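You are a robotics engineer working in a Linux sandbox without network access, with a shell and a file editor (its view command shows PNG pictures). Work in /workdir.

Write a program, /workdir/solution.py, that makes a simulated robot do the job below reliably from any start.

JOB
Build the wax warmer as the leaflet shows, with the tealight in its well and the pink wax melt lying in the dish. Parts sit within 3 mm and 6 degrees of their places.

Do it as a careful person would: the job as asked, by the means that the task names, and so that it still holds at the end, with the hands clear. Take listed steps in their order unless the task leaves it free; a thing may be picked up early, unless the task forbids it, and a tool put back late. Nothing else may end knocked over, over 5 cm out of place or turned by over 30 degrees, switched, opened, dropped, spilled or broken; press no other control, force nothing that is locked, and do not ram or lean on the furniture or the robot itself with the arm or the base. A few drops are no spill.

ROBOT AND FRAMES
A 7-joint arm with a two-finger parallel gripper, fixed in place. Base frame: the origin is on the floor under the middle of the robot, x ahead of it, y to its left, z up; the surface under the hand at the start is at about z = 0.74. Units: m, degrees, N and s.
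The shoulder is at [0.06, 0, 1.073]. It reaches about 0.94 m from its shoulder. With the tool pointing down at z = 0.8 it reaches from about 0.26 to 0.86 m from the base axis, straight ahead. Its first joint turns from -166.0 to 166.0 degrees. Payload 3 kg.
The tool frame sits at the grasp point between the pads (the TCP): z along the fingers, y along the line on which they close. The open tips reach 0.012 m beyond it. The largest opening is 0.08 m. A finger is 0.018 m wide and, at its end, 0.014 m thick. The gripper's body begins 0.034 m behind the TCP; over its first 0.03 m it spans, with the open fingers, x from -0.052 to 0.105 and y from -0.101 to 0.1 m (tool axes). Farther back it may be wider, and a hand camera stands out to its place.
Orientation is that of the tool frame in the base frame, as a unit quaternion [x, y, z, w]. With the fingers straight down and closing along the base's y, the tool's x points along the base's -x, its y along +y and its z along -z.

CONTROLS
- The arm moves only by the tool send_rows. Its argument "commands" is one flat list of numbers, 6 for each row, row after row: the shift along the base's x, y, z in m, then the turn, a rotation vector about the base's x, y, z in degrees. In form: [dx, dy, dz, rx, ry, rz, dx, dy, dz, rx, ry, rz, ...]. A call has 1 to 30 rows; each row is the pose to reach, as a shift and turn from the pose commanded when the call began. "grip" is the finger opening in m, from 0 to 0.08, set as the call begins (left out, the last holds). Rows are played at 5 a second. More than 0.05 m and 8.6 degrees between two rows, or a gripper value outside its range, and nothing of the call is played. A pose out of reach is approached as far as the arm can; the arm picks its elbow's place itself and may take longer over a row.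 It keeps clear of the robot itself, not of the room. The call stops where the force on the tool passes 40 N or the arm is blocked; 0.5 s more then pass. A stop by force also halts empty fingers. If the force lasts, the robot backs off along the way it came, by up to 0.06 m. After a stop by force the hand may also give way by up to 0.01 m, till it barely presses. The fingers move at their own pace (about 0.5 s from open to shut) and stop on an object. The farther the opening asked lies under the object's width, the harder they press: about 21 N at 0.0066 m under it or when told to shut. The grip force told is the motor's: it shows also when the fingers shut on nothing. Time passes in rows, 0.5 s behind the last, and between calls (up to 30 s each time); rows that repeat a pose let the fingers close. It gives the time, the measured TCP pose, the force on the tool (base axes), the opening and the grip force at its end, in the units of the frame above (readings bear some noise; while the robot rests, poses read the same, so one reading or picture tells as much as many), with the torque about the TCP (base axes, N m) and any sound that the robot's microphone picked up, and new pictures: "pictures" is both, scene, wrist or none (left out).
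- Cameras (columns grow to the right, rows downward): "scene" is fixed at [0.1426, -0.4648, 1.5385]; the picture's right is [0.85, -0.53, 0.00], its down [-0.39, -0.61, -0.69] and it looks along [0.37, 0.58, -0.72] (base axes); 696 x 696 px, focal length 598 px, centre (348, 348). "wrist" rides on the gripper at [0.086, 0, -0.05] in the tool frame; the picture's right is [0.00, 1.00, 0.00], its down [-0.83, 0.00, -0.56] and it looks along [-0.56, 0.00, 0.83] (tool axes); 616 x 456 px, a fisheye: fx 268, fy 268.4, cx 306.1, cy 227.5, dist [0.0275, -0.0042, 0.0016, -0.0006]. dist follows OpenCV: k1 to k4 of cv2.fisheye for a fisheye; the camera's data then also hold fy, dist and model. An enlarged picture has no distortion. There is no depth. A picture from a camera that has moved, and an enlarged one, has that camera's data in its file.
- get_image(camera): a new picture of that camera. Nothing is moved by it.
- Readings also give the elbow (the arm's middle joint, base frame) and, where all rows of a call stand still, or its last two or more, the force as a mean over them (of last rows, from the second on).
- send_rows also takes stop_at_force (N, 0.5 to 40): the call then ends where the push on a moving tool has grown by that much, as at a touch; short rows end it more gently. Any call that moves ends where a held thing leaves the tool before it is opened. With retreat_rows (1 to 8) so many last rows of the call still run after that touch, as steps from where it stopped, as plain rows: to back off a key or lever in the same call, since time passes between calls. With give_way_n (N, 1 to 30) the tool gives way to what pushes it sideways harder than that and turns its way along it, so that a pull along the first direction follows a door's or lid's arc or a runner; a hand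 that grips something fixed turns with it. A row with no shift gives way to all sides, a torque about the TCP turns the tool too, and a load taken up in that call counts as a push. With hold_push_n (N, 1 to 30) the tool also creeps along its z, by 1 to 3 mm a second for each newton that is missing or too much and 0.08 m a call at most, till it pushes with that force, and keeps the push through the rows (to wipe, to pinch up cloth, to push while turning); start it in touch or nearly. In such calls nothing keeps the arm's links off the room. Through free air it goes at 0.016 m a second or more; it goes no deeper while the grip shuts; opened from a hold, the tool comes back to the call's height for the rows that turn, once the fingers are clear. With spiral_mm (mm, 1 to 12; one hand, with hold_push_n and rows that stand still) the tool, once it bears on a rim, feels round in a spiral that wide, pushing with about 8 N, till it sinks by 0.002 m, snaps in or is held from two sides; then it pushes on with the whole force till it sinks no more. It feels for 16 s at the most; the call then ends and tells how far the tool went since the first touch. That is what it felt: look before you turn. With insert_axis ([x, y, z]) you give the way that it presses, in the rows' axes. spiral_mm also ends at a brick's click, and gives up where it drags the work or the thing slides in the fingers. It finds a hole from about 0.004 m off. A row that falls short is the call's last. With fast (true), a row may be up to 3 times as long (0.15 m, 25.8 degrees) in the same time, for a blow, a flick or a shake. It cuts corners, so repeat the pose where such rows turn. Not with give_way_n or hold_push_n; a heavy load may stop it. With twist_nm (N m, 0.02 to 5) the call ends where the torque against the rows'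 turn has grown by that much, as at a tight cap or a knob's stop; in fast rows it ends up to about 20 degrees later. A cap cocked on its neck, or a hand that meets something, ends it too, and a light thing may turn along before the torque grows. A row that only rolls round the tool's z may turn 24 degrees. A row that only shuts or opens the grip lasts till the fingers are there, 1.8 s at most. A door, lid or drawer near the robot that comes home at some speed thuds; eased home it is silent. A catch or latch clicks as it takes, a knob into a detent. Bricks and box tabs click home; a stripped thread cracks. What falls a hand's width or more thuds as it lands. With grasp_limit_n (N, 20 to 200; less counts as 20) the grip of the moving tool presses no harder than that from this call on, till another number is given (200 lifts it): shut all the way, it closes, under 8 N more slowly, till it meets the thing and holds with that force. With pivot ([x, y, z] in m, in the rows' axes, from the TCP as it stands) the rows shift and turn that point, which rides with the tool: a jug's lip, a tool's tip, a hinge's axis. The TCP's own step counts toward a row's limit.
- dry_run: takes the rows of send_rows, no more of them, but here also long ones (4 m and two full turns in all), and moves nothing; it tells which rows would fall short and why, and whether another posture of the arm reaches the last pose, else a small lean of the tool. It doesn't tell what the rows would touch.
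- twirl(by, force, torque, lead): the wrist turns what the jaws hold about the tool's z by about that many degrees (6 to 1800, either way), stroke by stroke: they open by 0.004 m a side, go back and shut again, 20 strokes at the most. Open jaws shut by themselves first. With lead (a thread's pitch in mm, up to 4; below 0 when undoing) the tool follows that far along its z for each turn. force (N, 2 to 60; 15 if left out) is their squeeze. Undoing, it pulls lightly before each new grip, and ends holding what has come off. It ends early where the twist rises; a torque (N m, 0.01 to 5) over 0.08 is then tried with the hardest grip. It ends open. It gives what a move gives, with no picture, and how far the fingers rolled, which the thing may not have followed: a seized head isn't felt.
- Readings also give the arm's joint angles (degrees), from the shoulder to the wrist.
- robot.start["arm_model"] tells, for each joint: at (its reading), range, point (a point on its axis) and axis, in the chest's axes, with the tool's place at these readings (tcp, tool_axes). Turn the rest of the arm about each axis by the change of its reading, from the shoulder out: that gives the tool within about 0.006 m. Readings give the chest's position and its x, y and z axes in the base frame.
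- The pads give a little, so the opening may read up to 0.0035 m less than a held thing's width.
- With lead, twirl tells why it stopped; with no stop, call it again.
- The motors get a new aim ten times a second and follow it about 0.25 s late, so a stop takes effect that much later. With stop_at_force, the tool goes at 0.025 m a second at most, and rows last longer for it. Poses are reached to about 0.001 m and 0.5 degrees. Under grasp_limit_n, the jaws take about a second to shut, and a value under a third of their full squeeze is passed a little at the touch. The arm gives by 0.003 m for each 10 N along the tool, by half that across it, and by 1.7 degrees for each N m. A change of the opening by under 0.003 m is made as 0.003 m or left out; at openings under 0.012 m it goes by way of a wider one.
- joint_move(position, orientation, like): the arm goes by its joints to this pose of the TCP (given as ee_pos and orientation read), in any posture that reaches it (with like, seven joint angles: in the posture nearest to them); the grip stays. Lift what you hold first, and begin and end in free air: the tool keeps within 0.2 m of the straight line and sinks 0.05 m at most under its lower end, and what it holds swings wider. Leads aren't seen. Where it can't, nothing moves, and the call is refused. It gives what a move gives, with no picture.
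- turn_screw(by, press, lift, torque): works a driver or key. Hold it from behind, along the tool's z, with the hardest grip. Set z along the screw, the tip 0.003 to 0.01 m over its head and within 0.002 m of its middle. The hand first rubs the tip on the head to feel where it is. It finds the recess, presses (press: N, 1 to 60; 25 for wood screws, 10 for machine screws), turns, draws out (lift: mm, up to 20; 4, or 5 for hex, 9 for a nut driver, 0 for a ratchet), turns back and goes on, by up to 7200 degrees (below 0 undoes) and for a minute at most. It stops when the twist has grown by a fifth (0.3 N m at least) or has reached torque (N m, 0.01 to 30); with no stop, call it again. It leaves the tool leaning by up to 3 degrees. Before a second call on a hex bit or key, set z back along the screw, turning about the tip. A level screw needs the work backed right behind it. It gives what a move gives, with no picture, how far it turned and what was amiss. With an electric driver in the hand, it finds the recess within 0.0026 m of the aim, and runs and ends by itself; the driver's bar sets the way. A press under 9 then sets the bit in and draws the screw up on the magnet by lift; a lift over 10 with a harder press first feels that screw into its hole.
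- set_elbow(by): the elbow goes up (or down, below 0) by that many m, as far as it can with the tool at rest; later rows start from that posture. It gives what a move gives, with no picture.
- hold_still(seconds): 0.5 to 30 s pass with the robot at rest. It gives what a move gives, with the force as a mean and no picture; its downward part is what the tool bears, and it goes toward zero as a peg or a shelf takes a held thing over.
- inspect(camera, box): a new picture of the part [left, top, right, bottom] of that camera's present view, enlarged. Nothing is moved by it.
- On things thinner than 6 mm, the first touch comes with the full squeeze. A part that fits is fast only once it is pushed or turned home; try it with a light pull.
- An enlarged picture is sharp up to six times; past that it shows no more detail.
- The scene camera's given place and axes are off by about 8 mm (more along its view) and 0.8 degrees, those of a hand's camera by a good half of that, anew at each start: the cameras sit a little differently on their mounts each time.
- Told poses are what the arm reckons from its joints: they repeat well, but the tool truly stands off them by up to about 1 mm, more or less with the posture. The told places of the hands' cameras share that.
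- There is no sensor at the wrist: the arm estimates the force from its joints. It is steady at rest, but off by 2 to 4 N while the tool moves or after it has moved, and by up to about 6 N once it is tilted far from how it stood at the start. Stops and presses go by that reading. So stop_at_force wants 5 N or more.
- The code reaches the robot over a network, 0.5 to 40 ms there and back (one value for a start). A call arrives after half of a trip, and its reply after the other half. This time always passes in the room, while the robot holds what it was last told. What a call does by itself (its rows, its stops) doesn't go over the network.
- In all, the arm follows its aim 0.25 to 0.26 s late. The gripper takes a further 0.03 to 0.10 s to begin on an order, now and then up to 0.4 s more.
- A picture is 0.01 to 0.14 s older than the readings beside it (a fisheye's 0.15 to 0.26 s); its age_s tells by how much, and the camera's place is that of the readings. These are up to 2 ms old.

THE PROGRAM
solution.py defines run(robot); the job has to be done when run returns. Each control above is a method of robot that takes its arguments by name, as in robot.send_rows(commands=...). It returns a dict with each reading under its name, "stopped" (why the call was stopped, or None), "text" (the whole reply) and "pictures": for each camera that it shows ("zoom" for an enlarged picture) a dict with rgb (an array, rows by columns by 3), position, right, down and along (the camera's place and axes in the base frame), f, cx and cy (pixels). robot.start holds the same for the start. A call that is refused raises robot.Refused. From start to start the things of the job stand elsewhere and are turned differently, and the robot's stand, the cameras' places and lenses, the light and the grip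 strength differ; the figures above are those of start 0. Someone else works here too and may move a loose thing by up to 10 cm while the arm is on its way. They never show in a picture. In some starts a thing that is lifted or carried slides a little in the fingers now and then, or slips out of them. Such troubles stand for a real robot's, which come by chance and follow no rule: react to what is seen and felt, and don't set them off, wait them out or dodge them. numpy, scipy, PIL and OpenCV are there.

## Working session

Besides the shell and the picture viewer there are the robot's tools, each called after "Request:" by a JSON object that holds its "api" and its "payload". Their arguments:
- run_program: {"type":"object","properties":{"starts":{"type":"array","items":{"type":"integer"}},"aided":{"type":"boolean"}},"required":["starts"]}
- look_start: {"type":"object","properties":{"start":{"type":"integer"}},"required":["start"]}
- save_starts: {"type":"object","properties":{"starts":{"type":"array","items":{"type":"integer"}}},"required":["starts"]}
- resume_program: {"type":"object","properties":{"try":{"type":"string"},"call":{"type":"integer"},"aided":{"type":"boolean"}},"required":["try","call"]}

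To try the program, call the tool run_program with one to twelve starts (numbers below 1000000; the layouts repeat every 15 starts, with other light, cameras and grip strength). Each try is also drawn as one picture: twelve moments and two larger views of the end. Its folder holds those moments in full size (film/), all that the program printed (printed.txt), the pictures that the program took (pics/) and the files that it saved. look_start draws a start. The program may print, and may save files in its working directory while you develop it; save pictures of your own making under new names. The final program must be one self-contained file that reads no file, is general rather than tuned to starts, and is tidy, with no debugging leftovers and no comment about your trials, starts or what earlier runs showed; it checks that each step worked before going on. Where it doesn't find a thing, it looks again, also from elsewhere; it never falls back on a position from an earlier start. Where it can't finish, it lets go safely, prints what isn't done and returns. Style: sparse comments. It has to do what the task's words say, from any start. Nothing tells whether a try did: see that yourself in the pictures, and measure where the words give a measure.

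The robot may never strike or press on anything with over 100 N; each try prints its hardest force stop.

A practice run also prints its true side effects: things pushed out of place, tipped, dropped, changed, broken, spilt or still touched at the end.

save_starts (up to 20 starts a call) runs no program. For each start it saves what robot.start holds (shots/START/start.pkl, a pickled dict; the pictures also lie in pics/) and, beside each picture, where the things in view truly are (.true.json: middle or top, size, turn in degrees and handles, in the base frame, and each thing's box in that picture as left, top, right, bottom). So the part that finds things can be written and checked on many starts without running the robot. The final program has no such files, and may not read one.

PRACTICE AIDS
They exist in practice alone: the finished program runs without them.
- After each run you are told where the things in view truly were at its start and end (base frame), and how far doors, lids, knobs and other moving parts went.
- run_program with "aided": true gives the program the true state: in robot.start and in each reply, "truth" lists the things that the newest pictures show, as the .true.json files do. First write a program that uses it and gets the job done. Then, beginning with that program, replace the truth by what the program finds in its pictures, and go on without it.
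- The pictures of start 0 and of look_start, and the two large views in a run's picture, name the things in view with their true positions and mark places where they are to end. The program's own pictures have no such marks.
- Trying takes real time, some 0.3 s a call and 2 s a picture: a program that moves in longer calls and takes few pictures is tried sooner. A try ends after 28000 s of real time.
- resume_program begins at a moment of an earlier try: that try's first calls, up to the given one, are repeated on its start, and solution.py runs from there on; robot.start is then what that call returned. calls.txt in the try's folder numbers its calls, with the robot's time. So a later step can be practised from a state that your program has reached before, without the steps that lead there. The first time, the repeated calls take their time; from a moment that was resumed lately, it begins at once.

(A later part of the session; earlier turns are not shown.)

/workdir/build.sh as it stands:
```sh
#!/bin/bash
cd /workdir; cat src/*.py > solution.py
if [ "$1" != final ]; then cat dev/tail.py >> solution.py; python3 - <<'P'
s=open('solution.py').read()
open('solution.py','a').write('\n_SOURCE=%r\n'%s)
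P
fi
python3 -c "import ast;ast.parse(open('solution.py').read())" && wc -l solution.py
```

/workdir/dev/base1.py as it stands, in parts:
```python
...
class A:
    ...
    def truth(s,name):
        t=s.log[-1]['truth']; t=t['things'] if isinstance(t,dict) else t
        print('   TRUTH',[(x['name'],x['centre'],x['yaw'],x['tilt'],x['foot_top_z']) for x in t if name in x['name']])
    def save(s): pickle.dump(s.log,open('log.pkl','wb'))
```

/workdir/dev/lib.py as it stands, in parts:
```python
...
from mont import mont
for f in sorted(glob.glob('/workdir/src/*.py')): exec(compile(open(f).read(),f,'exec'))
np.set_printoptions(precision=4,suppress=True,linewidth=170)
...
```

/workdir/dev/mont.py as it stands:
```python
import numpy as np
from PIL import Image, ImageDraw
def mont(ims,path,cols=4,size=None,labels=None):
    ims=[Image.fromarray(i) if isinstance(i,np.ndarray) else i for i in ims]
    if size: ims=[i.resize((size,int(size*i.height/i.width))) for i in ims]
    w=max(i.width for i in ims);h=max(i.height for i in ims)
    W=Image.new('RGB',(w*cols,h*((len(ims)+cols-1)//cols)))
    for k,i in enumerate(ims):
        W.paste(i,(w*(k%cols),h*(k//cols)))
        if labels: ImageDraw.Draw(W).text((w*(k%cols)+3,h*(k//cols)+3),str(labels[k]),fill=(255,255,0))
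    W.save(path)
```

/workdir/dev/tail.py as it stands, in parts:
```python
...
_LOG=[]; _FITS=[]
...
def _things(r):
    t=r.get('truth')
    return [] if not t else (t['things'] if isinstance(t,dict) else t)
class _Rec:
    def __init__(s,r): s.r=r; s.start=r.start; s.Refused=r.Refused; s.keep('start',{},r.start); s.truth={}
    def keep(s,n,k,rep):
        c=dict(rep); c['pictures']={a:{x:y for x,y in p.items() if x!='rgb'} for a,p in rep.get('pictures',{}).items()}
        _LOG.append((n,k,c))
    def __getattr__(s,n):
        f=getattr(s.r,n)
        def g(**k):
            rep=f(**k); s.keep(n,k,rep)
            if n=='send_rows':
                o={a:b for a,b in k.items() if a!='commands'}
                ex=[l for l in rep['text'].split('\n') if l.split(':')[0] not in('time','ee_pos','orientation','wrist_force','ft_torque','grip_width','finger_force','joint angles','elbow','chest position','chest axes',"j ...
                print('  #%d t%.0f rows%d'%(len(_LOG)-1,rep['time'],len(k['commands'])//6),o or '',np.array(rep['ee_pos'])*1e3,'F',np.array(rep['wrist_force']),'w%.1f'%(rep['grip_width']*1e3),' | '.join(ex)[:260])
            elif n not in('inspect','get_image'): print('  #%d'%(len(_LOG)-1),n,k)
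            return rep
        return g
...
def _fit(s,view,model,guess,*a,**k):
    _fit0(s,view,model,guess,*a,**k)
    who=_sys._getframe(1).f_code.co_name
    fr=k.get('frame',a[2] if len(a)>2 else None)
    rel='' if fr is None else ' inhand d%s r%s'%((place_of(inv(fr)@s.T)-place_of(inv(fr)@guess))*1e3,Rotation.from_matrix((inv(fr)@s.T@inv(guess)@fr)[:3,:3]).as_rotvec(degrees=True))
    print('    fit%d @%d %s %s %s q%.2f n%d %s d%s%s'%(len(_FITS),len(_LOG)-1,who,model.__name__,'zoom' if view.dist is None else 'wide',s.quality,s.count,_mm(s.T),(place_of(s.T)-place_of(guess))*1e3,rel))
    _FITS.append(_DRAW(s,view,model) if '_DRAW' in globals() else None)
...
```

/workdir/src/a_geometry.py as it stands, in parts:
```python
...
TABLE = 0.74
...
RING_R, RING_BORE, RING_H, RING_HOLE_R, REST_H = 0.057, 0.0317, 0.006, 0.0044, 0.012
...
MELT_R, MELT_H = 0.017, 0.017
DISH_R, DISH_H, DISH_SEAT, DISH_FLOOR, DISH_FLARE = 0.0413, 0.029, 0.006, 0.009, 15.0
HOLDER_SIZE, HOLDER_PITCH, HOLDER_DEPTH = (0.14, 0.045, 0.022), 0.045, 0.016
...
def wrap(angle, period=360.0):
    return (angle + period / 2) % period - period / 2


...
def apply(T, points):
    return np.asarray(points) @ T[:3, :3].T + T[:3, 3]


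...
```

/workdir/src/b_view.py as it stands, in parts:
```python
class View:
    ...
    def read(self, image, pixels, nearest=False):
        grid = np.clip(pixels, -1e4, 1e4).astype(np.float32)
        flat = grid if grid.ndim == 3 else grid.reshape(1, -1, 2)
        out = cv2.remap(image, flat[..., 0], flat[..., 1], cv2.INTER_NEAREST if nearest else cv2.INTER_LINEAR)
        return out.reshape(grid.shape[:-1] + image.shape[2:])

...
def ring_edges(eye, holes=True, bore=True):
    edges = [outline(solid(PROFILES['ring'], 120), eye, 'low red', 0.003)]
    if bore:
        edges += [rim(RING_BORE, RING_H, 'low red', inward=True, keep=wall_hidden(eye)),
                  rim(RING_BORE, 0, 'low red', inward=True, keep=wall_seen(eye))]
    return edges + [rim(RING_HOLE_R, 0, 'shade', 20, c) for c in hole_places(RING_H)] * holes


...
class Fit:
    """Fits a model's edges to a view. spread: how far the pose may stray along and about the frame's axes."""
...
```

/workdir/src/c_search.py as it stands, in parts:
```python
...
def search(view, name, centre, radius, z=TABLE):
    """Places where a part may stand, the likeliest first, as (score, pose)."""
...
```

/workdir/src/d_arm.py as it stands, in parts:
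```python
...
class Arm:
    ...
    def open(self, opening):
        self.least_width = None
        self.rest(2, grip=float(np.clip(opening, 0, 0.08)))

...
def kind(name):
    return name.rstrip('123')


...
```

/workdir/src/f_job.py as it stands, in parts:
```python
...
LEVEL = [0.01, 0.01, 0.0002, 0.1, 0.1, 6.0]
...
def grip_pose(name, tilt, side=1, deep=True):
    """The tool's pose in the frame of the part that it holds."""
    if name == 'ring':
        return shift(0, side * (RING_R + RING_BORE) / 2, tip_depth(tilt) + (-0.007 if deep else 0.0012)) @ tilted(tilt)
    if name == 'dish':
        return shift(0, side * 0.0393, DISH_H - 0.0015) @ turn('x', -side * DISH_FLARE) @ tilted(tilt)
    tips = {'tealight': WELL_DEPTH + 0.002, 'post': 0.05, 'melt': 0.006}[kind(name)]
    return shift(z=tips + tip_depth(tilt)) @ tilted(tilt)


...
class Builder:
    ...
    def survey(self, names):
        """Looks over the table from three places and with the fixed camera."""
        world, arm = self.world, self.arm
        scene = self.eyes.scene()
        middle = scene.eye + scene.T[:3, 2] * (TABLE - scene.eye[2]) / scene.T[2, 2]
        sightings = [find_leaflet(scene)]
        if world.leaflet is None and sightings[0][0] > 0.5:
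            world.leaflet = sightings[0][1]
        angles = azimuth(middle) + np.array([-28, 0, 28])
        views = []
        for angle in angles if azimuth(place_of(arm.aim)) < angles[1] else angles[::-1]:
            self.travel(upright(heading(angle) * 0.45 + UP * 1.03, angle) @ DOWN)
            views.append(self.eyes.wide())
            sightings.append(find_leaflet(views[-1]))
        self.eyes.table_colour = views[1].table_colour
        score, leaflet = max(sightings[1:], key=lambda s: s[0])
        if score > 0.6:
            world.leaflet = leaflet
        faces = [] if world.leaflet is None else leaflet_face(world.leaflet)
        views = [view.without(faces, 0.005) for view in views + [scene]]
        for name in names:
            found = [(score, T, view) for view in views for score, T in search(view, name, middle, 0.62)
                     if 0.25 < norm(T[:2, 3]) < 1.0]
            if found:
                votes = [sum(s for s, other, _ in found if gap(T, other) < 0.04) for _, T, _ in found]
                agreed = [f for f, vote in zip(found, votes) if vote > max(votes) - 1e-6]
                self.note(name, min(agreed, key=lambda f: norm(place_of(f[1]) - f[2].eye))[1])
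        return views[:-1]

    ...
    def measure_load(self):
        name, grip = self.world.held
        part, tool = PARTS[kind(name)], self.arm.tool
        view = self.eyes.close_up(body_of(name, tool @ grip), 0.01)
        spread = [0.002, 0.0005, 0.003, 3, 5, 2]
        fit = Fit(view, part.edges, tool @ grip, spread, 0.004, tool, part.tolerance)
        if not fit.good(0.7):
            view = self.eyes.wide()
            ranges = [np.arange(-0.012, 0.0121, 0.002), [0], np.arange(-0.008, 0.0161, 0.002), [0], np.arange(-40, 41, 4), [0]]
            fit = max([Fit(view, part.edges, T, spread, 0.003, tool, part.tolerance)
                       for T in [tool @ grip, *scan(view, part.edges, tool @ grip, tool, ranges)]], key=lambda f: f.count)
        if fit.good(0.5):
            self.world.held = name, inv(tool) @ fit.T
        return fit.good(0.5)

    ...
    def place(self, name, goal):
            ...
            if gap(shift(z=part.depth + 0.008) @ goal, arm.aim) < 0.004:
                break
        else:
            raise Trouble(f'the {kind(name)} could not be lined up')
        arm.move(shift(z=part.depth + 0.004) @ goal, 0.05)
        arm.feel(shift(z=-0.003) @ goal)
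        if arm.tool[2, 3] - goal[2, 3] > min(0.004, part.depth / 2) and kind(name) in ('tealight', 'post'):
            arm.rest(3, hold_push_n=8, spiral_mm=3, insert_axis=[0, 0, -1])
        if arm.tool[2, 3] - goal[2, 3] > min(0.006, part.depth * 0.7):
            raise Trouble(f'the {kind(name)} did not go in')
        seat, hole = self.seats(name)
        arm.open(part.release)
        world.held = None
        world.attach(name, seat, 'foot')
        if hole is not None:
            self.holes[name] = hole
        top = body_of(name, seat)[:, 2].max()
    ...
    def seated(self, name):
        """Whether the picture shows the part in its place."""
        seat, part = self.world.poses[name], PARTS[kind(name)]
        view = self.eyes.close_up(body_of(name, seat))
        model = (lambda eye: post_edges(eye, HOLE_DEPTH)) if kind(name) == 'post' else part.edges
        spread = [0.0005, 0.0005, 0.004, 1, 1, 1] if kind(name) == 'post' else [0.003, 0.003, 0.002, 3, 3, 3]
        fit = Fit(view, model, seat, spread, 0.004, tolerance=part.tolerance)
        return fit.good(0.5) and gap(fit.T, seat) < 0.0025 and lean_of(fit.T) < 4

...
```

View /workdir/a.png

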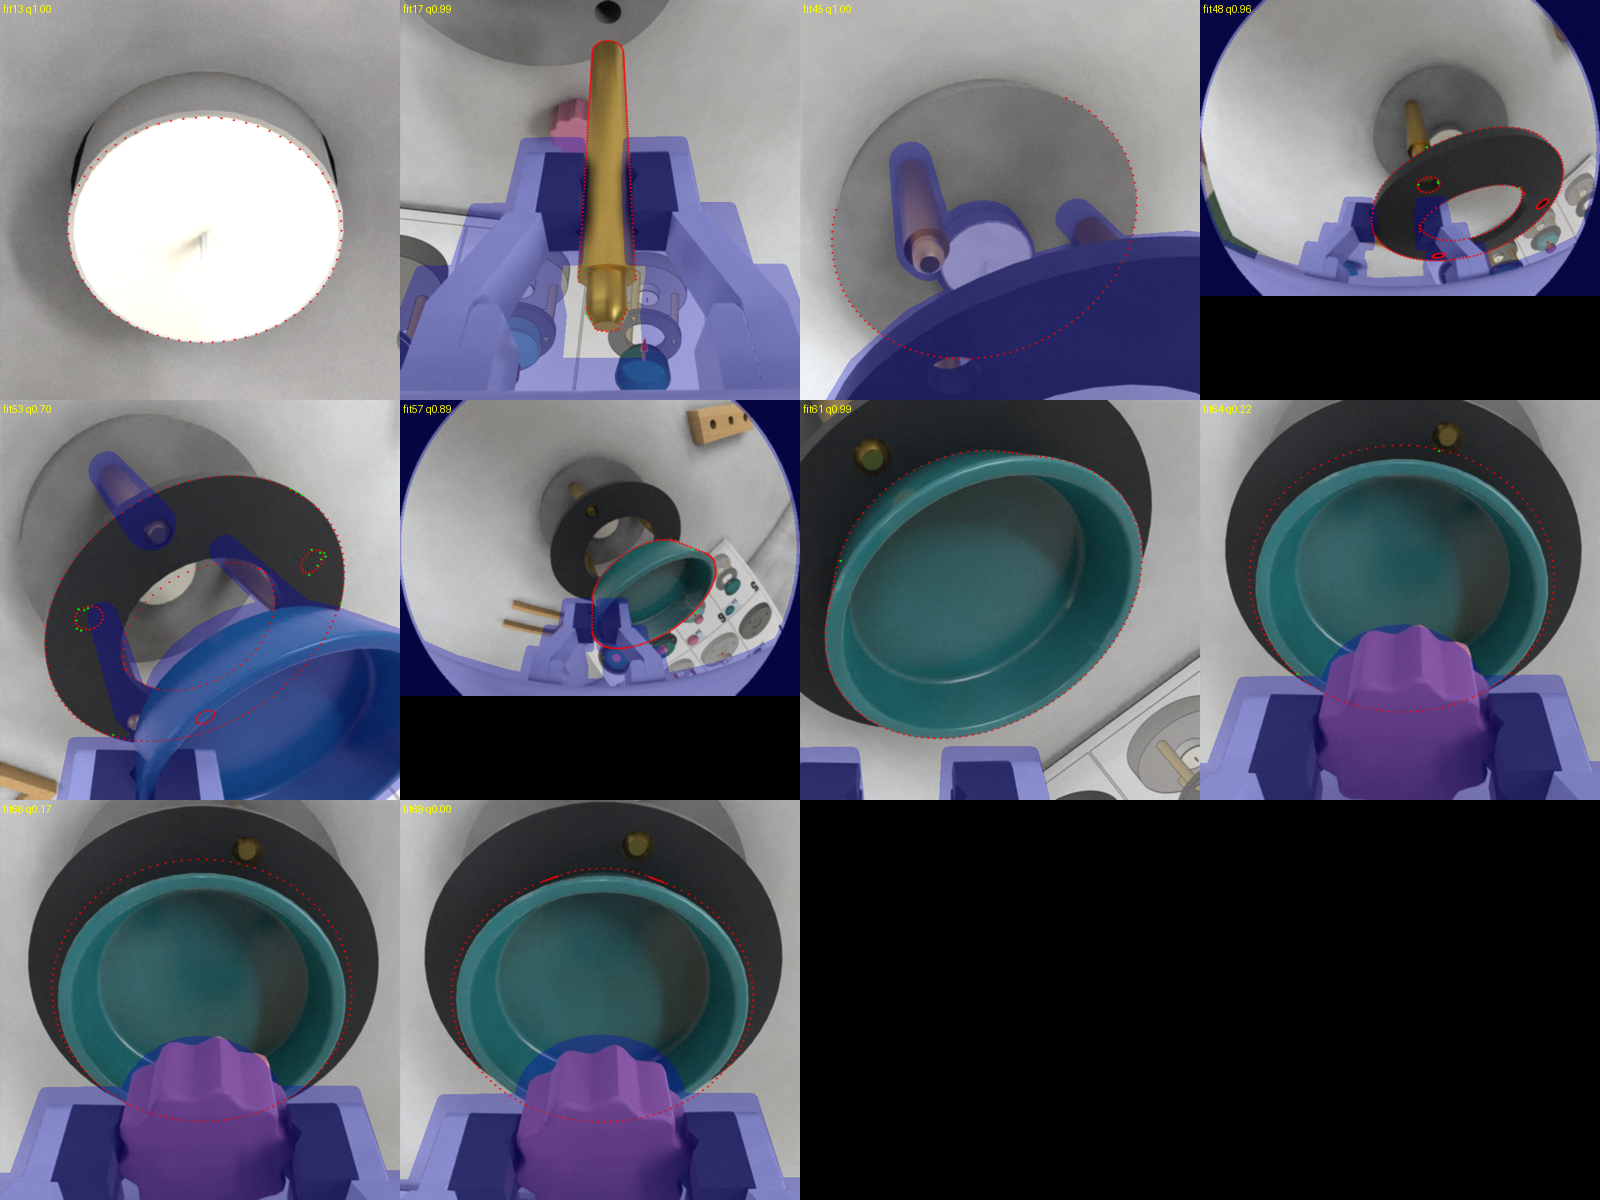

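```bash
cd /workdir; cat > dev/ed.py <<'E'
def sub(f,a,b):
    f='/workdir/src/'+{'a':'a_geometry.py','b':'b_view.py','c':'c_search.py','d':'d_arm.py','e':'e_eyes.py','f':'f_job.py','t':'../dev/tail.py'}[f]
    s=open(f).read(); assert s.count(a)==1,(f,s.count(a),a); open(f,'w').write(s.replace(a,b))
E
python3 - <<'E'
exec(open('dev/ed.py').read())
sub('a',"0.0413, 0.029, 0.006, 0.009, 15.0","0.0413, 0.029, 0.008, 0.011, 15.0")
sub('f',"spread = [0.002, 0.0005, 0.003, 3, 5, 2]","spread = [0.002, 0.001, 0.003, 3, 5, 2]")
sub('f',"        if name == 'ring':\n            spread","        if name == 'ring' and name in self.done:\n            return Fit(view, lambda eye: ring_edges(eye, holes=False), guess, LEVEL[:5] + [0.01], reach)\n        if name == 'ring':\n            spread")
sub('f',"for score, T in search(view, name, middle, 0.62)\n","for score, T in search(view, name, middle, 0.62, z)\n")
sub('f',"        for name in names:\n            found","        for name in names:\n            z = TABLE + (REST_H if name == 'ring' else 0)\n            found")
sub('f',"""        if arm.tool[2, 3] - goal[2, 3] > min(0.006""","""        if arm.tool[2, 3] - goal[2, 3] > min(0.006""")
sub('f',"""        spread = [0.0005, 0.0005, 0.004, 1, 1, 1] if kind(name) == 'post' else [0.003, 0.003, 0.002, 3, 3, 3]
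""","""        spread = {'post': [0.0005, 0.0005, 0.004, 1, 1, 1], 'ring': [0.003, 0.003, 0.003, 3, 3, 3],
                  'dish': [0.003, 0.003, 0.003, 3, 3, 3]}.get(kind(name), LEVEL)
""")
sub('t',"    print('    fit%d","""    loc=_sys._getframe(1).f_locals; nm=kind(loc.get('name','foot')) if isinstance(loc.get('name','foot'),str) else ''
    tr=[t for t in _things(_LOG[-1][2]) if _NAMES.get(t['name'])==nm]
    if tr:
        c=apply(s.T,[0,0,_H[nm]/2]); t=min(tr,key=lambda t:norm(c-t['centre'])); rel+=' ERR%s tilt%s'%((c-t['centre'])*1e3,t['tilt'])
    print('    fit%d""")
sub('t',"class _Rec:","""_NAMES={'warmer foot':'foot','tealight':'tealight','dish ring':'ring','wax dish':'dish','wax melt':'melt','post holder':'holder','brass post':'post'}
_H=dict(foot=.022,tealight=.016,ring=.006,dish=.029,melt=.017,holder=.022,post=.085)
class _Rec:""")
sub('t',"            if n=='send_rows':","""            for t in _things(rep):
                if t['name']=='brass post' or n=='send_rows': continue
                o=s.truth.get(t['name']); s.truth[t['name']]=t
                if o and (norm(np.subtract(o['centre'],t['centre']))>.003 or abs(wrap(o['yaw']-t['yaw']))>4) and norm(np.subtract(t['centre'],s.p))>.07: print('  MOVED',t['name'],o['centre'],t['centre'],o['yaw'],t['yaw'],t['tilt'])
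            s.p=rep.get('ee_pos',s.p)
            if n=='send_rows':""")
sub('t',"s.truth={}","s.truth={t['name']:t for t in _things(r.start)}; s.p=r.start['ee_pos']")
sub('t',"' | '.join(ex)[:260])","' | '.join(ex).replace('the force on the tool changed by as much as was asked','force').replace(\"; the commanded pose now lies on the row's line, as far along as the tool got\",'')[:260])")
E
cat > dev/sum.sh <<'E'
#!/bin/bash
# short digest of runs
for d in "$@"; do for r in /workdir/runs/$d*; do echo "== $r"; grep -E "MOVED|Trouble|Dropped|Error|not |^find|^recover|^put_down|survey \[\['[a-z]*'\]\]|thud|left the|leaves|slid|blocked|short|spiral|^cpu|^[A-Z][a-z]+ " $r/printed.txt | cut -c1-${W:-190}; done; done
E
chmod +x dev/sum.sh; ./build.sh
```

```text
1410 solution.py
```

Request:
{"api": "run_program", "payload": {"starts": [0,1,2,3,4,5], "aided": true}}

```text
start 0: the program ran to its end; ended at 220 s after 176 calls; force stops 0; side effects: none; picture: runs/008_start0/film.png
truly, at the start (base frame, m): warmer foot middle [0.61, 0.127, 0.751], turned -4.0 degrees; brass post middle [0.613, 0.352, 0.788], turned -92.0 degrees; brass post middle [0.612, 0.307, 0.788], turned -92.0 degrees; brass post middle [0.61, 0.263, 0.788], turned -92.0 degrees; tealight middle [0.399, 0.253, 0.748], turned -8.0 degrees; dish ring middle [0.54, -0.023, 0.755], turned -88.0 degrees; wax dish middle [0.624, -0.266, 0.755], turned -76.0 degrees; wax melt middle [0.711, 0.236, 0.748], turned -39.0 degrees; post holder middle [0.612, 0.307, 0.751], turned -92.0 degrees
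truly, at the end (base frame, m): warmer foot middle [0.61, 0.127, 0.751], turned -5.0 degrees; brass post middle [0.569, 0.107, 0.789], turned -109.0 degrees; brass post middle [0.614, 0.173, 0.789], turned -63.0 degrees; brass post middle [0.648, 0.101, 0.789], turned -127.0 degrees; tealight middle [0.611, 0.127, 0.764], turned -56.0 degrees; dish ring middle [0.54, -0.023, 0.755], turned -88.0 degrees; wax dish middle [0.624, -0.266, 0.755], turned -76.0 degrees; wax melt middle [0.711, 0.236, 0.748], turned -39.0 degrees; ring rest middle [0.54, -0.022, 0.746], turned -108.0 degrees; leaflet middle [0.867, 0.077, 0.873], turned -93.0 degrees; post holder middle [0.612, 0.306, 0.751], turned -92.0 degrees
 0.3 yaw -6 d[-5.1  2.2  0.7] ERR[ 1.1 -0.1  0.7] tilt0
    fit59 @159 fit ring_edges wide q0.70 n170 [541.2 -22.8 752.3] lean 0.2 yaw 1 d[ 0.1  0.3 -0.4] ERR[1.2 0.2 0.3] tilt0
    fit60 @160 fit <lambda> zoom q0.89 n162 [541.1 -22.5 752.2] lean 0.1 yaw 4 d[-0.1  0.2 -0.1] ERR[1.1 0.5 0.2] tilt0
    fit61 @160 fit ring_edges zoom q0.92 n224 [541.1 -22.5 752.2] lean 0.1 yaw 2 d[ 0.  0. -0.] ERR[1.1 0.5 0.2] tilt0
  #162 t209 rows8  [581.1 -41.1 837.1] F [0.5 0.8 0.7] w43.7 
    fit62 @163 fit <lambda> zoom q0.91 n167 [540.8 -22.6 752.2] lean 0.1 yaw 4 d[-0.3 -0.  -0. ] ERR[0.8 0.4 0.2] tilt0
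    fit63 @163 fit ring_edges zoom q0.93 n225 [540.8 -22.6 752.1] lean 0.1 yaw 2 d[-0.  0. -0.] ERR[0.8 0.4 0.1] tilt0
  #165 t211 rows7  [583.4 -33.9 837.2] F [ 0.2 -1.2  0.2] w43.7 
    fit64 @166 fit <lambda> zoom q0.92 n168 [541.1 -22.5 752.2] lean 0.1 yaw 3 d[0.2 0.1 0. ] ERR[1.  0.5 0.2] tilt0
    fit65 @166 fit ring_edges zoom q0.93 n226 [541.1 -22.5 752.2] lean 0.1 yaw 2 d[ 0. -0. -0.] ERR[1.1 0.5 0.2] tilt0
  #168 t214 rows13  [553.  -65.4 836.8] F [ 0.9 -1.2  1.6] w43.7 
    fit66 @169 fit <lambda> zoom q0.91 n167 [541.2 -22.6 752.2] lean 0.2 yaw 2 d[ 0.1 -0.1  0. ] ERR[1.2 0.4 0.2] tilt0
    fit67 @169 fit ring_edges zoom q0.92 n223 [541.2 -22.6 752.2] lean 0.2 yaw 2 d[-0. -0. -0.] ERR[1.2 0.4 0.2] tilt0
  #171 t217 rows12  [581.4 -40.7 837.5] F [ 0.6 -0.1  1.7] w43.7 
    fit68 @172 fit <lambda> zoom q0.92 n169 [541.2 -22.5 752.3] lean 0.1 yaw 3 d[0.1 0.  0.2] ERR[1.2 0.5 0.3] tilt0
    fit69 @172 fit ring_edges zoom q0.93 n225 [541.2 -22.5 752.3] lean 0.1 yaw 2 d[0. 0. 0.] ERR[1.2 0.5 0.3] tilt0
  #174 t220 rows7  [584.2 -34.3 837.2] F [1.2 0.9 0.2] w43.7 
    fit70 @175 fit <lambda> zoom q0.91 n166 [541.2 -22.7 752.3] lean 0.1 yaw 3 d[-0.  -0.2 -0.1] ERR[1.2 0.3 0.3] tilt0
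    fit71 @175 fit ring_edges zoom q0.94 n229 [541.2 -22.7 752.3] lean 0.1 yaw 2 d[0. 0. 0.] ERR[1.2 0.3 0.3] tilt0
Traceback (most recent call last):
  File "solution.py", line 1404, in run
    try: _run(_Rec(robot))
         ~~~~^^^^^^^^^^^^^
  File "solution.py", line 1342, in run
    Builder(robot).build()
    ~~~~~~~~~~~~~~~~~~~~^^
  File "solution.py", line 1334, in build
    self.place(name, self.pick(name))
                     ~~~~~~~~~^^^^^^
  File "solution.py", line 1393, in g
    r=f(s,*a,**k)
  File "solution.py", line 1268, in pick
    raise Trouble(f'the {kind(name)} would not stay in one place')
<run_path>.Trouble: the ring would not stay in one place

cpu 19 calls 177

start 1: the program ran to its end; ended at 61 s after 51 calls; force stops 0; side effects: none; picture: runs/008_start1/film.png
truly, at the start (base frame, m): warmer foot middle [0.499, 0.612, 0.751], turned -40.0 degrees; brass post middle [0.31, 0.554, 0.788], turned -24.0 degrees; brass post middle [0.351, 0.536, 0.788], turned -24.0 degrees; brass post middle [0.392, 0.517, 0.788], turned -24.0 degrees; tealight middle [0.281, 0.698, 0.748], turned 176.0 degrees; dish ring middle [0.644, 0.466, 0.755], turned 2.0 degrees; wax dish middle [0.766, 0.358, 0.755], turned 133.0 degrees; wax melt middle [0.256, 0.808, 0.748], turned 23.0 degrees; ring rest middle [0.644, 0.466, 0.746], turned -18.0 degrees; post holder middle [0.351, 0.536, 0.751], turned -24.0 degrees
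truly, at the end (base frame, m): warmer foot middle [0.499, 0.612, 0.751], turned -40.0 degrees; tealight middle [0.281, 0.698, 0.748], turned 176.0 degrees; dish ring middle [0.644, 0.466, 0.755], turned 2.0 degrees; wax dish middle [0.766, 0.358, 0.755], turned 133.0 degrees; wax melt middle [0.256, 0.808, 0.748], turned 23.0 degrees; post holder middle [0.351, 0.536, 0.751], turned -24.0 degrees; ring rest middle [0.644, 0.466, 0.746], turned -18.0 degrees
9 740.2] lean 0.0 yaw 14 d[0.2 0.5 0.1] ERR[1.4 0.9 0.2] tilt0
  #27 t41 rows7  [282.5 698.6 840.2] F [0.  1.5 1.3] w60.1 
    fit9 @28 fit tealight_edges zoom q1.00 n72 [282.3 698.3 740.1] lean 0.0 yaw 24 d[ 0.1 -0.1  0. ] ERR[1.3 0.3 0.1] tilt0
  #29 t43 rows8  [282.2 698.3 776.3] F [0.5 1.1 1.4] w60.1 
    fit10 @30 fit tealight_edges zoom q0.44 n32 [282.4 698.6 740.2] lean 0.1 yaw 18 d[0.1 0.3 0. ] ERR[1.4 0.6 0.2] tilt0
  #32 t45 rows7  [282.6 698.6 839.9] F [-1.   0.8  0.5] w60.1 
    fit11 @33 fit tealight_edges zoom q1.00 n72 [282.2 698.1 740.1] lean 0.0 yaw 24 d[-0.1 -0.2  0. ] ERR[1.2 0.1 0.1] tilt0
  #34 t48 rows8  [282.3 698.1 776.5] F [0.6 1.  0.9] w60.1 
    fit12 @35 fit tealight_edges zoom q0.50 n36 [282.4 698.4 740.2] lean 0.1 yaw 31 d[0.2 0.4 0.1] ERR[1.4 0.4 0.2] tilt0
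  #37 t50 rows7  [282.6 698.4 840.7] F [-0.8  1.3  0.4] w60.1 
    fit13 @38 fit tealight_edges zoom q1.00 n72 [282.1 698.1 740.1] lean 0.1 yaw 25 d[-0.2  0.1  0. ] ERR[1.1 0.1 0.1] tilt0
  #39 t52 rows8  [282.4 698.4 776.7] F [ 0.4 -0.1 -0.3] w60.1 
    fit14 @40 fit tealight_edges zoom q0.43 n31 [282.6 699.2 740.2] lean 0.1 yaw 19 d[0.6 1.1 0. ] ERR[1.6 1.2 0.2] tilt0
  #42 t54 rows7  [282.4 698.6 841. ] F [-0.4  0.2  0.6] w60.1 
    fit15 @43 fit tealight_edges zoom q1.00 n72 [282.6 698.2 740.2] lean 0.1 yaw 23 d[0.5 0.  0. ] ERR[1.6 0.2 0.2] tilt0
  #44 t56 rows8  [282.5 698.7 776.3] F [0.8 0.6 0.1] w60.1 
    fit16 @45 fit tealight_edges zoom q0.44 n32 [282.2 698.6 740.3] lean 0.1 yaw 31 d[-0.4  0.4  0.1] ERR[1.2 0.6 0.3] tilt0
  #47 t59 rows7  [282.3 698.2 840.7] F [-0.6 -0.1  0.5] w60.1 
    fit17 @48 fit tealight_edges zoom q1.00 n72 [282.1 697.9 740.2] lean 0.1 yaw 24 d[-0.5 -0.3 -0. ] ERR[ 1.1 -0.1  0.2] tilt0
  #49 t61 rows8  [282.4 697.6 776.7] F [-0.7  1.4  1.3] w60.1 
    fit18 @50 fit tealight_edges zoom q0.49 n35 [282.2 698.5 740.4] lean 0.1 yaw 17 d[0.1 0.6 0.3] ERR[1.2 0.5 0.4] tilt0
Traceback (most recent call last):
  File "solution.py", line 1404, in run
    try: _run(_Rec(robot))
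         ~~~~^^^^^^^^^^^^^
  File "solution.py", line 1342, in run
    Builder(robot).build()
    ~~~~~~~~~~~~~~~~~~~~^^
  File "solution.py", line 1334, in build
    self.place(name, self.pick(name))
                     ~~~~~~~~~^^^^^^
  File "solution.py", line 1393, in g
    r=f(s,*a,**k)
  File "solution.py", line 1268, in pick
    raise Trouble(f'the {kind(name)} would not stay in one place')
<run_path>.Trouble: the tealight would not stay in one place

cpu 10 calls 52

start 2: the program ran to its end; ended at 158 s after 121 calls; force stops 0; side effects: none; picture: runs/008_start2/film.png
truly, at the start (base frame, m): warmer foot middle [0.319, 0.53, 0.751], turned -140.0 degrees; brass post middle [0.271, 0.796, 0.788], turned -50.0 degrees; brass post middle [0.3, 0.762, 0.788], turned -50.0 degrees; brass post middle [0.328, 0.727, 0.788], turned -50.0 degrees; tealight middle [0.184, 0.727, 0.748], turned 137.0 degrees; dish ring middle [0.5, 0.429, 0.755], turned -24.0 degrees; wax dish middle [0.625, 0.303, 0.755], turned -50.0 degrees; wax melt middle [0.382, 0.662, 0.748], turned -135.0 degrees; ring rest middle [0.5, 0.429, 0.746], turned -44.0 degrees
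truly, at the end (base frame, m): warmer foot middle [0.319, 0.53, 0.751], turned -140.0 degrees; brass post middle [0.274, 0.522, 0.789], turned -100.0 degrees; brass post middle [0.348, 0.494, 0.789], turned -43.0 degrees; brass post middle [0.335, 0.573, 0.789], turned -69.0 degrees; tealight middle [0.319, 0.53, 0.764], turned 127.0 degrees; dish ring middle [0.5, 0.429, 0.755], turned -24.0 degrees; wax dish middle [0.625, 0.303, 0.755], turned -50.0 degrees; wax melt middle [0.382, 0.662, 0.748], turned -135.0 degrees; ring rest middle [0.5, 0.429, 0.746], turned -44.0 degrees; leaflet middle [0.604, 0.793, 0.873], turned -43.0 degrees; post holder middle [0.297, 0.762, 0.751], turned -52.0 degrees
rows11  [503.4 473.7 837.2] F [ 1.3  0.  -0.1] w43.8 
    fit35 @104 fit <lambda> zoom q0.93 n170 [500.9 430.2 751.9] lean 0.2 yaw -2 d[-6.4  0.5 -0.1] ERR[ 0.9  1.2 -0.1] tilt0
    fit36 @104 fit ring_edges zoom q0.94 n228 [500.9 430.2 751.9] lean 0.1 yaw -54 d[-0.  0.  0.] ERR[ 0.9  1.2 -0.1] tilt0
  #106 t143 rows17  [535.2 457.1 863.4] F [0.5 0.5 1.5] w43.8 
  #107 t144 rows4  [536.3 456.  836.6] F [0.  0.2 0.2] w43.8 
    fit37 @108 fit <lambda> zoom q0.91 n167 [501.  429.9 752.3] lean 0.1 yaw -50 d[ 0.1 -0.3  0.4] ERR[1.  0.9 0.3] tilt0
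    fit38 @108 fit ring_edges zoom q0.94 n229 [501.  429.9 752.3] lean 0.1 yaw -54 d[-0.  0. -0.] ERR[1.  0.9 0.3] tilt0
  #110 t147 rows13  [537.5 404.8 837.5] F [ 0.7  1.5 -0.4] w43.8 
    fit39 @111 fit <lambda> zoom q0.93 n170 [500.9 430.2 752.1] lean 0.1 yaw -54 d[-0.   0.3 -0.2] ERR[0.9 1.2 0.1] tilt0
    fit40 @111 fit ring_edges zoom q0.94 n229 [500.9 430.2 752. ] lean 0.1 yaw -54 d[-0.   0.  -0.1] ERR[ 0.9  1.2 -0. ] tilt0
  #113 t151 rows13  [537.6 455.6 836.8] F [ 1.1  0.8 -0.2] w43.8 
    fit41 @114 fit <lambda> zoom q0.91 n166 [500.8 429.9 752.1] lean 0.1 yaw -51 d[-0.1 -0.3  0.1] ERR[0.8 0.9 0.1] tilt0
    fit42 @114 fit ring_edges zoom q0.93 n226 [500.8 430.  752.1] lean 0.1 yaw -54 d[0. 0. 0.] ERR[0.8 0.9 0.1] tilt0
  #116 t154 rows16  [526.5 394.3 837. ] F [0.7 0.1 0.4] w43.8 
    fit43 @117 fit <lambda> zoom q0.91 n166 [500.9 430.  752. ] lean 0.1 yaw -51 d[ 0.1  0.  -0.1] ERR[ 0.9  1.  -0. ] tilt0
    fit44 @117 fit ring_edges zoom q0.93 n226 [500.9 430.  751.9] lean 0.1 yaw -54 d[ 0.   0.  -0.1] ERR[ 0.9  1.  -0.1] tilt0
  #119 t158 rows15  [541.  449.6 837. ] F [ 0.7 -0.3 -0.5] w43.8 
    fit45 @120 fit <lambda> zoom q0.91 n167 [500.8 430.  751.9] lean 0.1 yaw -49 d[-0.1 -0.  -0. ] ERR[ 0.8  1.  -0.1] tilt0
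    fit46 @120 fit ring_edges zoom q0.93 n226 [500.8 430.  751.9] lean 0.1 yaw -54 d[-0.  0. -0.] ERR[ 0.8  1.  -0.1] tilt0
Traceback (most recent call last):
  File "solution.py", line 1404, in run
    try: _run(_Rec(robot))
         ~~~~^^^^^^^^^^^^^
  File "solution.py", line 1342, in run
    Builder(robot).build()
    ~~~~~~~~~~~~~~~~~~~~^^
  File "solution.py", line 1334, in build
    self.place(name, self.pick(name))
                     ~~~~~~~~~^^^^^^
  File "solution.py", line 1393, in g
    r=f(s,*a,**k)
  File "solution.py", line 1268, in pick
    raise Trouble(f'the {kind(name)} would not stay in one place')
<run_path>.Trouble: the ring would not stay in one place

cpu 12 calls 122

start 3: the program ran to its end; ended at 72 s after 49 calls; force stops 0; side effects: warmer light is still touched; picture: runs/008_start3/film.png
truly, at the start (base frame, m): warmer foot middle [0.566, 0.191, 0.751], turned 132.0 degrees; brass post middle [0.527, 0.427, 0.788], turned -123.0 degrees; brass post middle [0.502, 0.389, 0.788], turned -123.0 degrees; brass post middle [0.478, 0.351, 0.788], turned -123.0 degrees; tealight middle [0.681, 0.488, 0.748], turned -67.0 degrees; dish ring middle [0.609, -0.002, 0.755], turned -74.0 degrees; wax dish middle [0.58, -0.191, 0.755], turned 6.0 degrees; wax melt middle [0.651, 0.321, 0.748], turned 22.0 degrees; ring rest middle [0.609, -0.002, 0.746], turned -94.0 degrees; leaflet middle [0.891, 0.164, 0.873], turned -90.0 degrees
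truly, at the end (base frame, m): warmer foot middle [0.564, 0.192, 0.751], turned 132.0 degrees; brass post middle [0.527, 0.427, 0.788], turned -123.0 degrees; brass post middle [0.502, 0.389, 0.788], turned -123.0 degrees; brass post middle [0.478, 0.351, 0.788], turned -123.0 degrees; tealight middle [0.563, 0.193, 0.767], turned -7.0 degrees; dish ring middle [0.609, -0.002, 0.755], turned -74.0 degrees; wax dish middle [0.58, -0.191, 0.755], turned 6.0 degrees; wax melt middle [0.651, 0.321, 0.748], turned 22.0 degrees; ring rest middle [0.609, -0.002, 0.746], turned -94.0 degrees; post holder middle [0.502, 0.389, 0.751], turned -123.0 degrees; leaflet middle [0.891, 0.164, 0.873], turned -90.0 degrees
t']
  #35 t54 rows20  [565.1 191.5 813.7] F [-1.2  0.  -0.3] w36.0 
    fit11 @36 fit <lambda> zoom q0.96 n153 [565.3 191.7 740. ] lean 0.0 yaw -18 d[ 0.2 -0.2 -0. ] ERR[-0.7  0.7 -0. ] tilt0
    fit12 @37 measure_load tealight_edges zoom q0.74 n34 [565.9 192.5 794.8] lean 5.8 yaw 36 d[0.8 0.9 2.2] inhand d[-1.4 -0.7 -2. ] r[ 2.2 -5.2 -0.1] ERR[0.5 0.8 2.7] tilt0
  #38 t56 rows6  [565.5 192.3 811.5] F [-0.1 -0.2 -0.2] w36.0 
    fit13 @39 fit <lambda> zoom q0.95 n137 [565.4 191.7 740.2] lean 0.0 yaw -18 d[ 0.1 -0.   0.2] ERR[-0.6  0.7  0.2] tilt0
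    fit14 @40 measure_load tealight_edges zoom q0.83 n35 [568.1 188.9 796.8] lean 7.8 yaw 45 d[ 2.5 -2.7  4.2] inhand d[ 2.6 -2.1 -4.5] r[ 5.5 -5.2 -0.2] ERR[ 2.4 -2.9  6.7] tilt5
  #41 t57 rows6  [563.2 195.9 807. ] F [-0.7  1.  -0.8] w36.0 
    fit15 @42 fit <lambda> zoom q0.93 n132 [565.4 191.9 740.1] lean 0.0 yaw -18 d[-0.1  0.2 -0.1] ERR[-0.6  0.9  0.1] tilt0
    fit16 @43 measure_load tealight_edges zoom q0.81 n34 [568.6 189.9 796.1] lean 5.0 yaw 56 d[ 3.3 -1.4  3.6] inhand d[ 2.3 -2.3 -3.9] r[ 4.3 -2.5 -0.4] ERR[ 6.1 -3.6 10. ] tilt13
  #44 t60 rows7  [561.9 197.3 786.1] F [-1.2 -5.2 12.1] w35.7 
    fit17 @45 fit <lambda> wide q0.94 n120 [565.3 192.  740. ] lean 0.0 yaw -18 d[-0.   0.1 -0.1] ERR[-0.7  1.   0. ] tilt0
    fit18 @46 measure_load tealight_edges zoom q0.91 n39 [561.  188.5 769.4] lean 14.4 yaw 56 d[-5.8 -2.1 -5.8] inhand d[0.2 4.8 7. ] r[-11.1   9.4   1.7] ERR[ 2.1 -3.8  4.2] tilt15
  #47 t62 rows10  [563.6 198.4 782.5] F [ 0.7 -1.4  6.5] w35.7 
  #48 t63 rows2 {'stop_at_force': 7.0} [563.5 198.5 782.4] F [ 0.3 -0.5  0.8] w35.7 stopped in row 2: force
  #49 t72 rows3 {'hold_push_n': 8, 'spiral_mm': 3, 'insert_axis': [0, 0, -1]} [563.2 192.9 779.8] F [-1.9  1.   0.5] w35.4 the tool went since the first touch: [-0.0001, -0.0058, -0.003] | stopped in row 3: it sank and bears again, or is held from two sides; the commanded pose is now the measured one
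Traceback (most recent call last):
  File "solution.py", line 1404, in run
    try: _run(_Rec(robot))
         ~~~~^^^^^^^^^^^^^
  File "solution.py", line 1342, in run
    Builder(robot).build()
    ~~~~~~~~~~~~~~~~~~~~^^
  File "solution.py", line 1334, in build
    self.place(name, self.pick(name))
    ~~~~~~~~~~^^^^^^^^^^^^^^^^^^^^^^^
  File "solution.py", line 1393, in g
    r=f(s,*a,**k)
  File "solution.py", line 1311, in place
    raise Trouble(f'the {kind(name)} did not go in')
<run_path>.Trouble: the tealight did not go in

cpu 10 calls 50

start 4: the program ran to its end; ended at 168 s after 137 calls; force stops 0; side effects: none; picture: runs/008_start4/film.png
truly, at the start (base frame, m): warmer foot middle [0.558, 0.088, 0.751], turned -4.0 degrees; brass post middle [0.685, 0.293, 0.788], turned -81.0 degrees; brass post middle [0.692, 0.248, 0.788], turned -81.0 degrees; brass post middle [0.699, 0.204, 0.788], turned -81.0 degrees; tealight middle [0.699, 0.014, 0.748], turned 11.0 degrees; dish ring middle [0.52, -0.07, 0.755], turned -74.0 degrees; wax dish middle [0.609, -0.322, 0.755], turned 98.0 degrees; wax melt middle [0.511, 0.232, 0.748], turned -165.0 degrees; post holder middle [0.692, 0.248, 0.751], turned -81.0 degrees; ring rest middle [0.52, -0.07, 0.746], turned -94.0 degrees
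truly, at the end (base frame, m): warmer foot middle [0.558, 0.088, 0.751], turned -4.0 degrees; brass post middle [0.516, 0.068, 0.789], turned -90.0 degrees; brass post middle [0.561, 0.134, 0.789], turned -50.0 degrees; brass post middle [0.596, 0.062, 0.789], turned -121.0 degrees; tealight middle [0.558, 0.087, 0.764], turned 22.0 degrees; dish ring middle [0.52, -0.07, 0.755], turned -74.0 degrees; wax dish middle [0.609, -0.322, 0.755], turned 98.0 degrees; wax melt middle [0.511, 0.232, 0.748], turned -165.0 degrees; ring rest middle [0.52, -0.07, 0.746], turned -94.0 degrees; leaflet middle [0.897, 0.02, 0.873], turned -93.0 degrees; post holder middle [0.692, 0.247, 0.751], turned -81.0 degrees
  67.4 877.6] F [ 1.8  0.4 -0.7] w43.9 
  #120 t150 rows9  [ 548.5 -109.7  836.7] F [0.5 0.6 2. ] w43.9 
    fit53 @121 fit <lambda> zoom q0.85 n155 [519.2 -70.5 751.9] lean 0.0 yaw 2 d[-0.5  4.9 -0.1] ERR[-0.8 -0.5 -0.1] tilt0
    fit54 @121 fit ring_edges zoom q0.87 n212 [519.3 -70.5 751.9] lean 0.0 yaw 16 d[ 0. -0. -0.] ERR[-0.7 -0.5 -0.1] tilt0
  #123 t153 rows15  [ 491.1 -104.4  838.1] F [ 2.3 -0.4  0.9] w43.9 
    fit55 @124 fit <lambda> zoom q0.90 n155 [519.5 -70.6 752. ] lean 0.0 yaw 12 d[ 0.3 -0.1  0.2] ERR[-0.5 -0.6  0. ] tilt0
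    fit56 @124 fit ring_edges zoom q0.93 n216 [519.5 -70.5 752. ] lean 0.1 yaw 16 d[-0.  0. -0.] ERR[-0.5 -0.5 -0. ] tilt0
  #126 t158 rows17  [557.7 -92.9 837.1] F [1.5 0.7 0.1] w43.9 
    fit57 @127 fit <lambda> zoom q0.81 n149 [519.4 -70.5 752.2] lean 0.0 yaw 20 d[-0.1  0.   0.2] ERR[-0.6 -0.5  0.2] tilt0
    fit58 @127 fit ring_edges zoom q0.85 n207 [519.4 -70.5 752.1] lean 0.0 yaw 16 d[ 0.   0.1 -0.1] ERR[-0.6 -0.5  0.1] tilt0
  #129 t162 rows17  [ 490.7 -104.6  838.6] F [3.6 1.4 1.7] w43.9 
    fit59 @130 fit <lambda> zoom q0.90 n155 [519.5 -70.4 751.9] lean 0.0 yaw 12 d[ 0.1  0.  -0.1] ERR[-0.5 -0.4 -0.1] tilt0
    fit60 @130 fit ring_edges zoom q0.93 n216 [519.5 -70.4 751.9] lean 0.1 yaw 16 d[-0.  0. -0.] ERR[-0.5 -0.4 -0.1] tilt0
  #132 t166 rows17  [558.  -92.1 836.7] F [ 1.6  0.9 -0.7] w43.9 
    fit61 @133 fit <lambda> zoom q0.81 n148 [519.4 -70.2 752.3] lean 0.1 yaw 20 d[-0.1  0.2  0.3] ERR[-0.6 -0.2  0.3] tilt0
    fit62 @133 fit ring_edges zoom q0.85 n207 [519.4 -70.2 752.2] lean 0.2 yaw 16 d[ 0.   0.1 -0.1] ERR[-0.6 -0.2  0.2] tilt0
  #135 t168 rows8  [563.1 -77.8 837.3] F [1.9 2.2 0.8] w43.9 
    fit63 @136 fit <lambda> zoom q0.81 n149 [519.2 -70.3 752.3] lean 0.0 yaw 18 d[-0.2 -0.1  0.1] ERR[-0.8 -0.3  0.3] tilt0
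    fit64 @136 fit ring_edges zoom q0.87 n212 [519.2 -70.2 752.2] lean 0.0 yaw 16 d[-0.   0.1 -0.1] ERR[-0.8 -0.2  0.2] tilt0
Traceback (most recent call last):
  File "solution.py", line 1404, in run
    try: _run(_Rec(robot))
         ~~~~^^^^^^^^^^^^^
  File "solution.py", line 1342, in run
    Builder(robot).build()
    ~~~~~~~~~~~~~~~~~~~~^^
  File "solution.py", line 1334, in build
    self.place(name, self.pick(name))
                     ~~~~~~~~~^^^^^^
  File "solution.py", line 1393, in g
    r=f(s,*a,**k)
  File "solution.py", line 1268, in pick
    raise Trouble(f'the {kind(name)} would not stay in one place')
<run_path>.Trouble: the ring would not stay in one place

cpu 13 calls 138

start 5: the program ran to its end; ended at 32 s after 20 calls; force stops 0; side effects: none; picture: runs/008_start5/film.png
truly, at the start (base frame, m): warmer foot middle [0.388, 0.668, 0.751], turned -151.0 degrees; brass post middle [0.168, 0.755, 0.788], turned -30.0 degrees; brass post middle [0.207, 0.732, 0.788], turned -30.0 degrees; brass post middle [0.246, 0.709, 0.788], turned -30.0 degrees; tealight middle [0.327, 0.822, 0.748], turned -170.0 degrees; dish ring middle [0.453, 0.476, 0.755], turned -3.0 degrees; wax dish middle [0.564, 0.293, 0.755], turned -102.0 degrees; wax melt middle [0.27, 0.549, 0.748], turned -54.0 degrees; post holder middle [0.207, 0.732, 0.751], turned -30.0 degrees
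truly, at the end (base frame, m): warmer foot middle [0.388, 0.668, 0.751], turned -151.0 degrees; brass post middle [0.168, 0.755, 0.788], turned -30.0 degrees; brass post middle [0.207, 0.732, 0.788], turned -30.0 degrees; brass post middle [0.246, 0.709, 0.788], turned -30.0 degrees; tealight middle [0.327, 0.822, 0.748], turned -170.0 degrees; dish ring middle [0.453, 0.476, 0.755], turned -3.0 degrees; wax dish middle [0.564, 0.293, 0.755], turned -102.0 degrees; wax melt middle [0.27, 0.549, 0.748], turned -54.0 degrees; post holder middle [0.207, 0.732, 0.751], turned -30.0 degrees; ring rest middle [0.453, 0.476, 0.746], turned -23.0 degrees; leaflet middle [0.523, 0.906, 0.873], turned -56.0 degrees
 [-1.1 -1.6  0.4] w80.0 
  #4 t6 rows9  [ 358.1  271.3 1029.9] F [ 0.  -0.1  0.4] w80.0 
  #6 t8 rows9  [ 444.2   71.7 1029.5] F [-0.6 -0.5 -0.2] w80.0 
    {'foot': [385.0, 677.0, 740.0], 'holder': [203.0, 737.0, 740.0], 'post1': [242.0, 715.0, 746.0], 'post2': [203.0, 737.0, 746.0], 'post3': [164.0, 760.0, 746.0], 'tealight': [326.0, 832.0, 740.0], 'ring': [453.0, 483.0, 752.0], 'dish': [569.0, 302.0, 740.0], 'melt': [268.0, 556.0, 740.0]} leaflet [443.  867.5 740. ] lean 0.0 yaw -58
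calibrate []
  #8 t20 rows19  [384.2 676.2 871.9] F [ 0.9 -1.  -0.4] w80.0 
    fit0 @10 calibrate foot_edges zoom q0.97 n202 [392.3 674.7 741.4] lean 0.2 yaw 59 d[ 0.3 -0.8  1.4] ERR[4.3 6.6 1.4] tilt0
  #11 t23 rows14  [392.3 674.6 871.7] F [ 0.2 -0.6 -1.2] w80.0 
    fit1 @13 calibrate foot_edges zoom q0.91 n194 [384.1 674.9 741.8] lean 0.2 yaw 59 d[ 1.1 -0.8  1.8] ERR[-3.9  7.   1.8] tilt0
  #14 t27 rows14  [383.7 674.9 872.5] F [ 0.6 -0.3 -0.2] w80.0 
    fit2 @16 calibrate foot_edges zoom q0.94 n202 [381.8 666.6 741.8] lean 0.1 yaw 59 d[-0.2  0.2  1.8] ERR[-6.2 -1.4  1.8] tilt0
  #17 t30 rows14  [381.5 666.1 872.3] F [ 0.4  0.1 -0.2] w80.0 
    fit3 @19 calibrate foot_edges zoom q0.96 n204 [389.3 662.3 741.7] lean 0.2 yaw 59 d[0.9 0.6 1.7] ERR[ 1.2 -5.7  1.7] tilt0
    fit4 @19 calibrate foot_edges wide q0.99 n184 [386.2 674.9 739.8] lean 0.3 yaw 59 d[-3.  12.6 -1.9] ERR[-1.7  7.  -0.2] tilt0
    fit5 @19 calibrate foot_edges wide q1.00 n161 [389.  678.9 739.9] lean 0.4 yaw 59 d[-0.2 16.5 -1.7] ERR[ 1.1 10.8 -0.1] tilt0
    fit6 @19 calibrate foot_edges wide q0.87 n125 [392.8 678.9 741.5] lean 0.5 yaw 59 d[ 3.5 16.5 -0.1] ERR[ 4.9 10.8  1.5] tilt0
    mount [-5.4 -4.9 -1. ] [-1.8 -0.1 -2.1] [388.3 669.3 740. ] lean 0.0 yaw 59
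pick ['tealight']
  #20 t32 rows2 {'grip': 0.06} [381.6 666.1 872.3] F [ 0.4  0.1 -0.2] w60.0 
Traceback (most recent call last):
  File "solution.py", line 1404, in run
    try: _run(_Rec(robot))
         ~~~~^^^^^^^^^^^^^
  File "solution.py", line 1342, in run
    Builder(robot).build()
    ~~~~~~~~~~~~~~~~~~~~^^
  File "solution.py", line 1334, in build
    self.place(name, self.pick(name))
                     ~~~~~~~~~^^^^^^
  File "solution.py", line 1393, in g
    r=f(s,*a,**k)
  File "solution.py", line 1250, in pick
    pick, _ = self.plan(name)
              ~~~~~~~~~^^^^^^
  File "solution.py", line 1229, in plan
    raise Trouble(f'the {kind(name)} cannot be reached')
<run_path>.Trouble: the tealight cannot be reached

cpu 8 calls 21
```

```bash
cd /workdir; python3 dev/replay.py 008_start1 7 8 10; cp a.png b.png; python3 dev/replay.py 008_start3 7 8 9 10 12 14; python3 - <<'E'
from PIL import Image
a,b=Image.open('/workdir/a.png'),Image.open('/workdir/b.png')
w=Image.new('RGB',(a.width,a.height+b.height)); w.paste(a,(0,0)); w.paste(b,(0,a.height)); w.save('/workdir/a.png')
E
```

```text
DIVERGED at 26 send_rows
```

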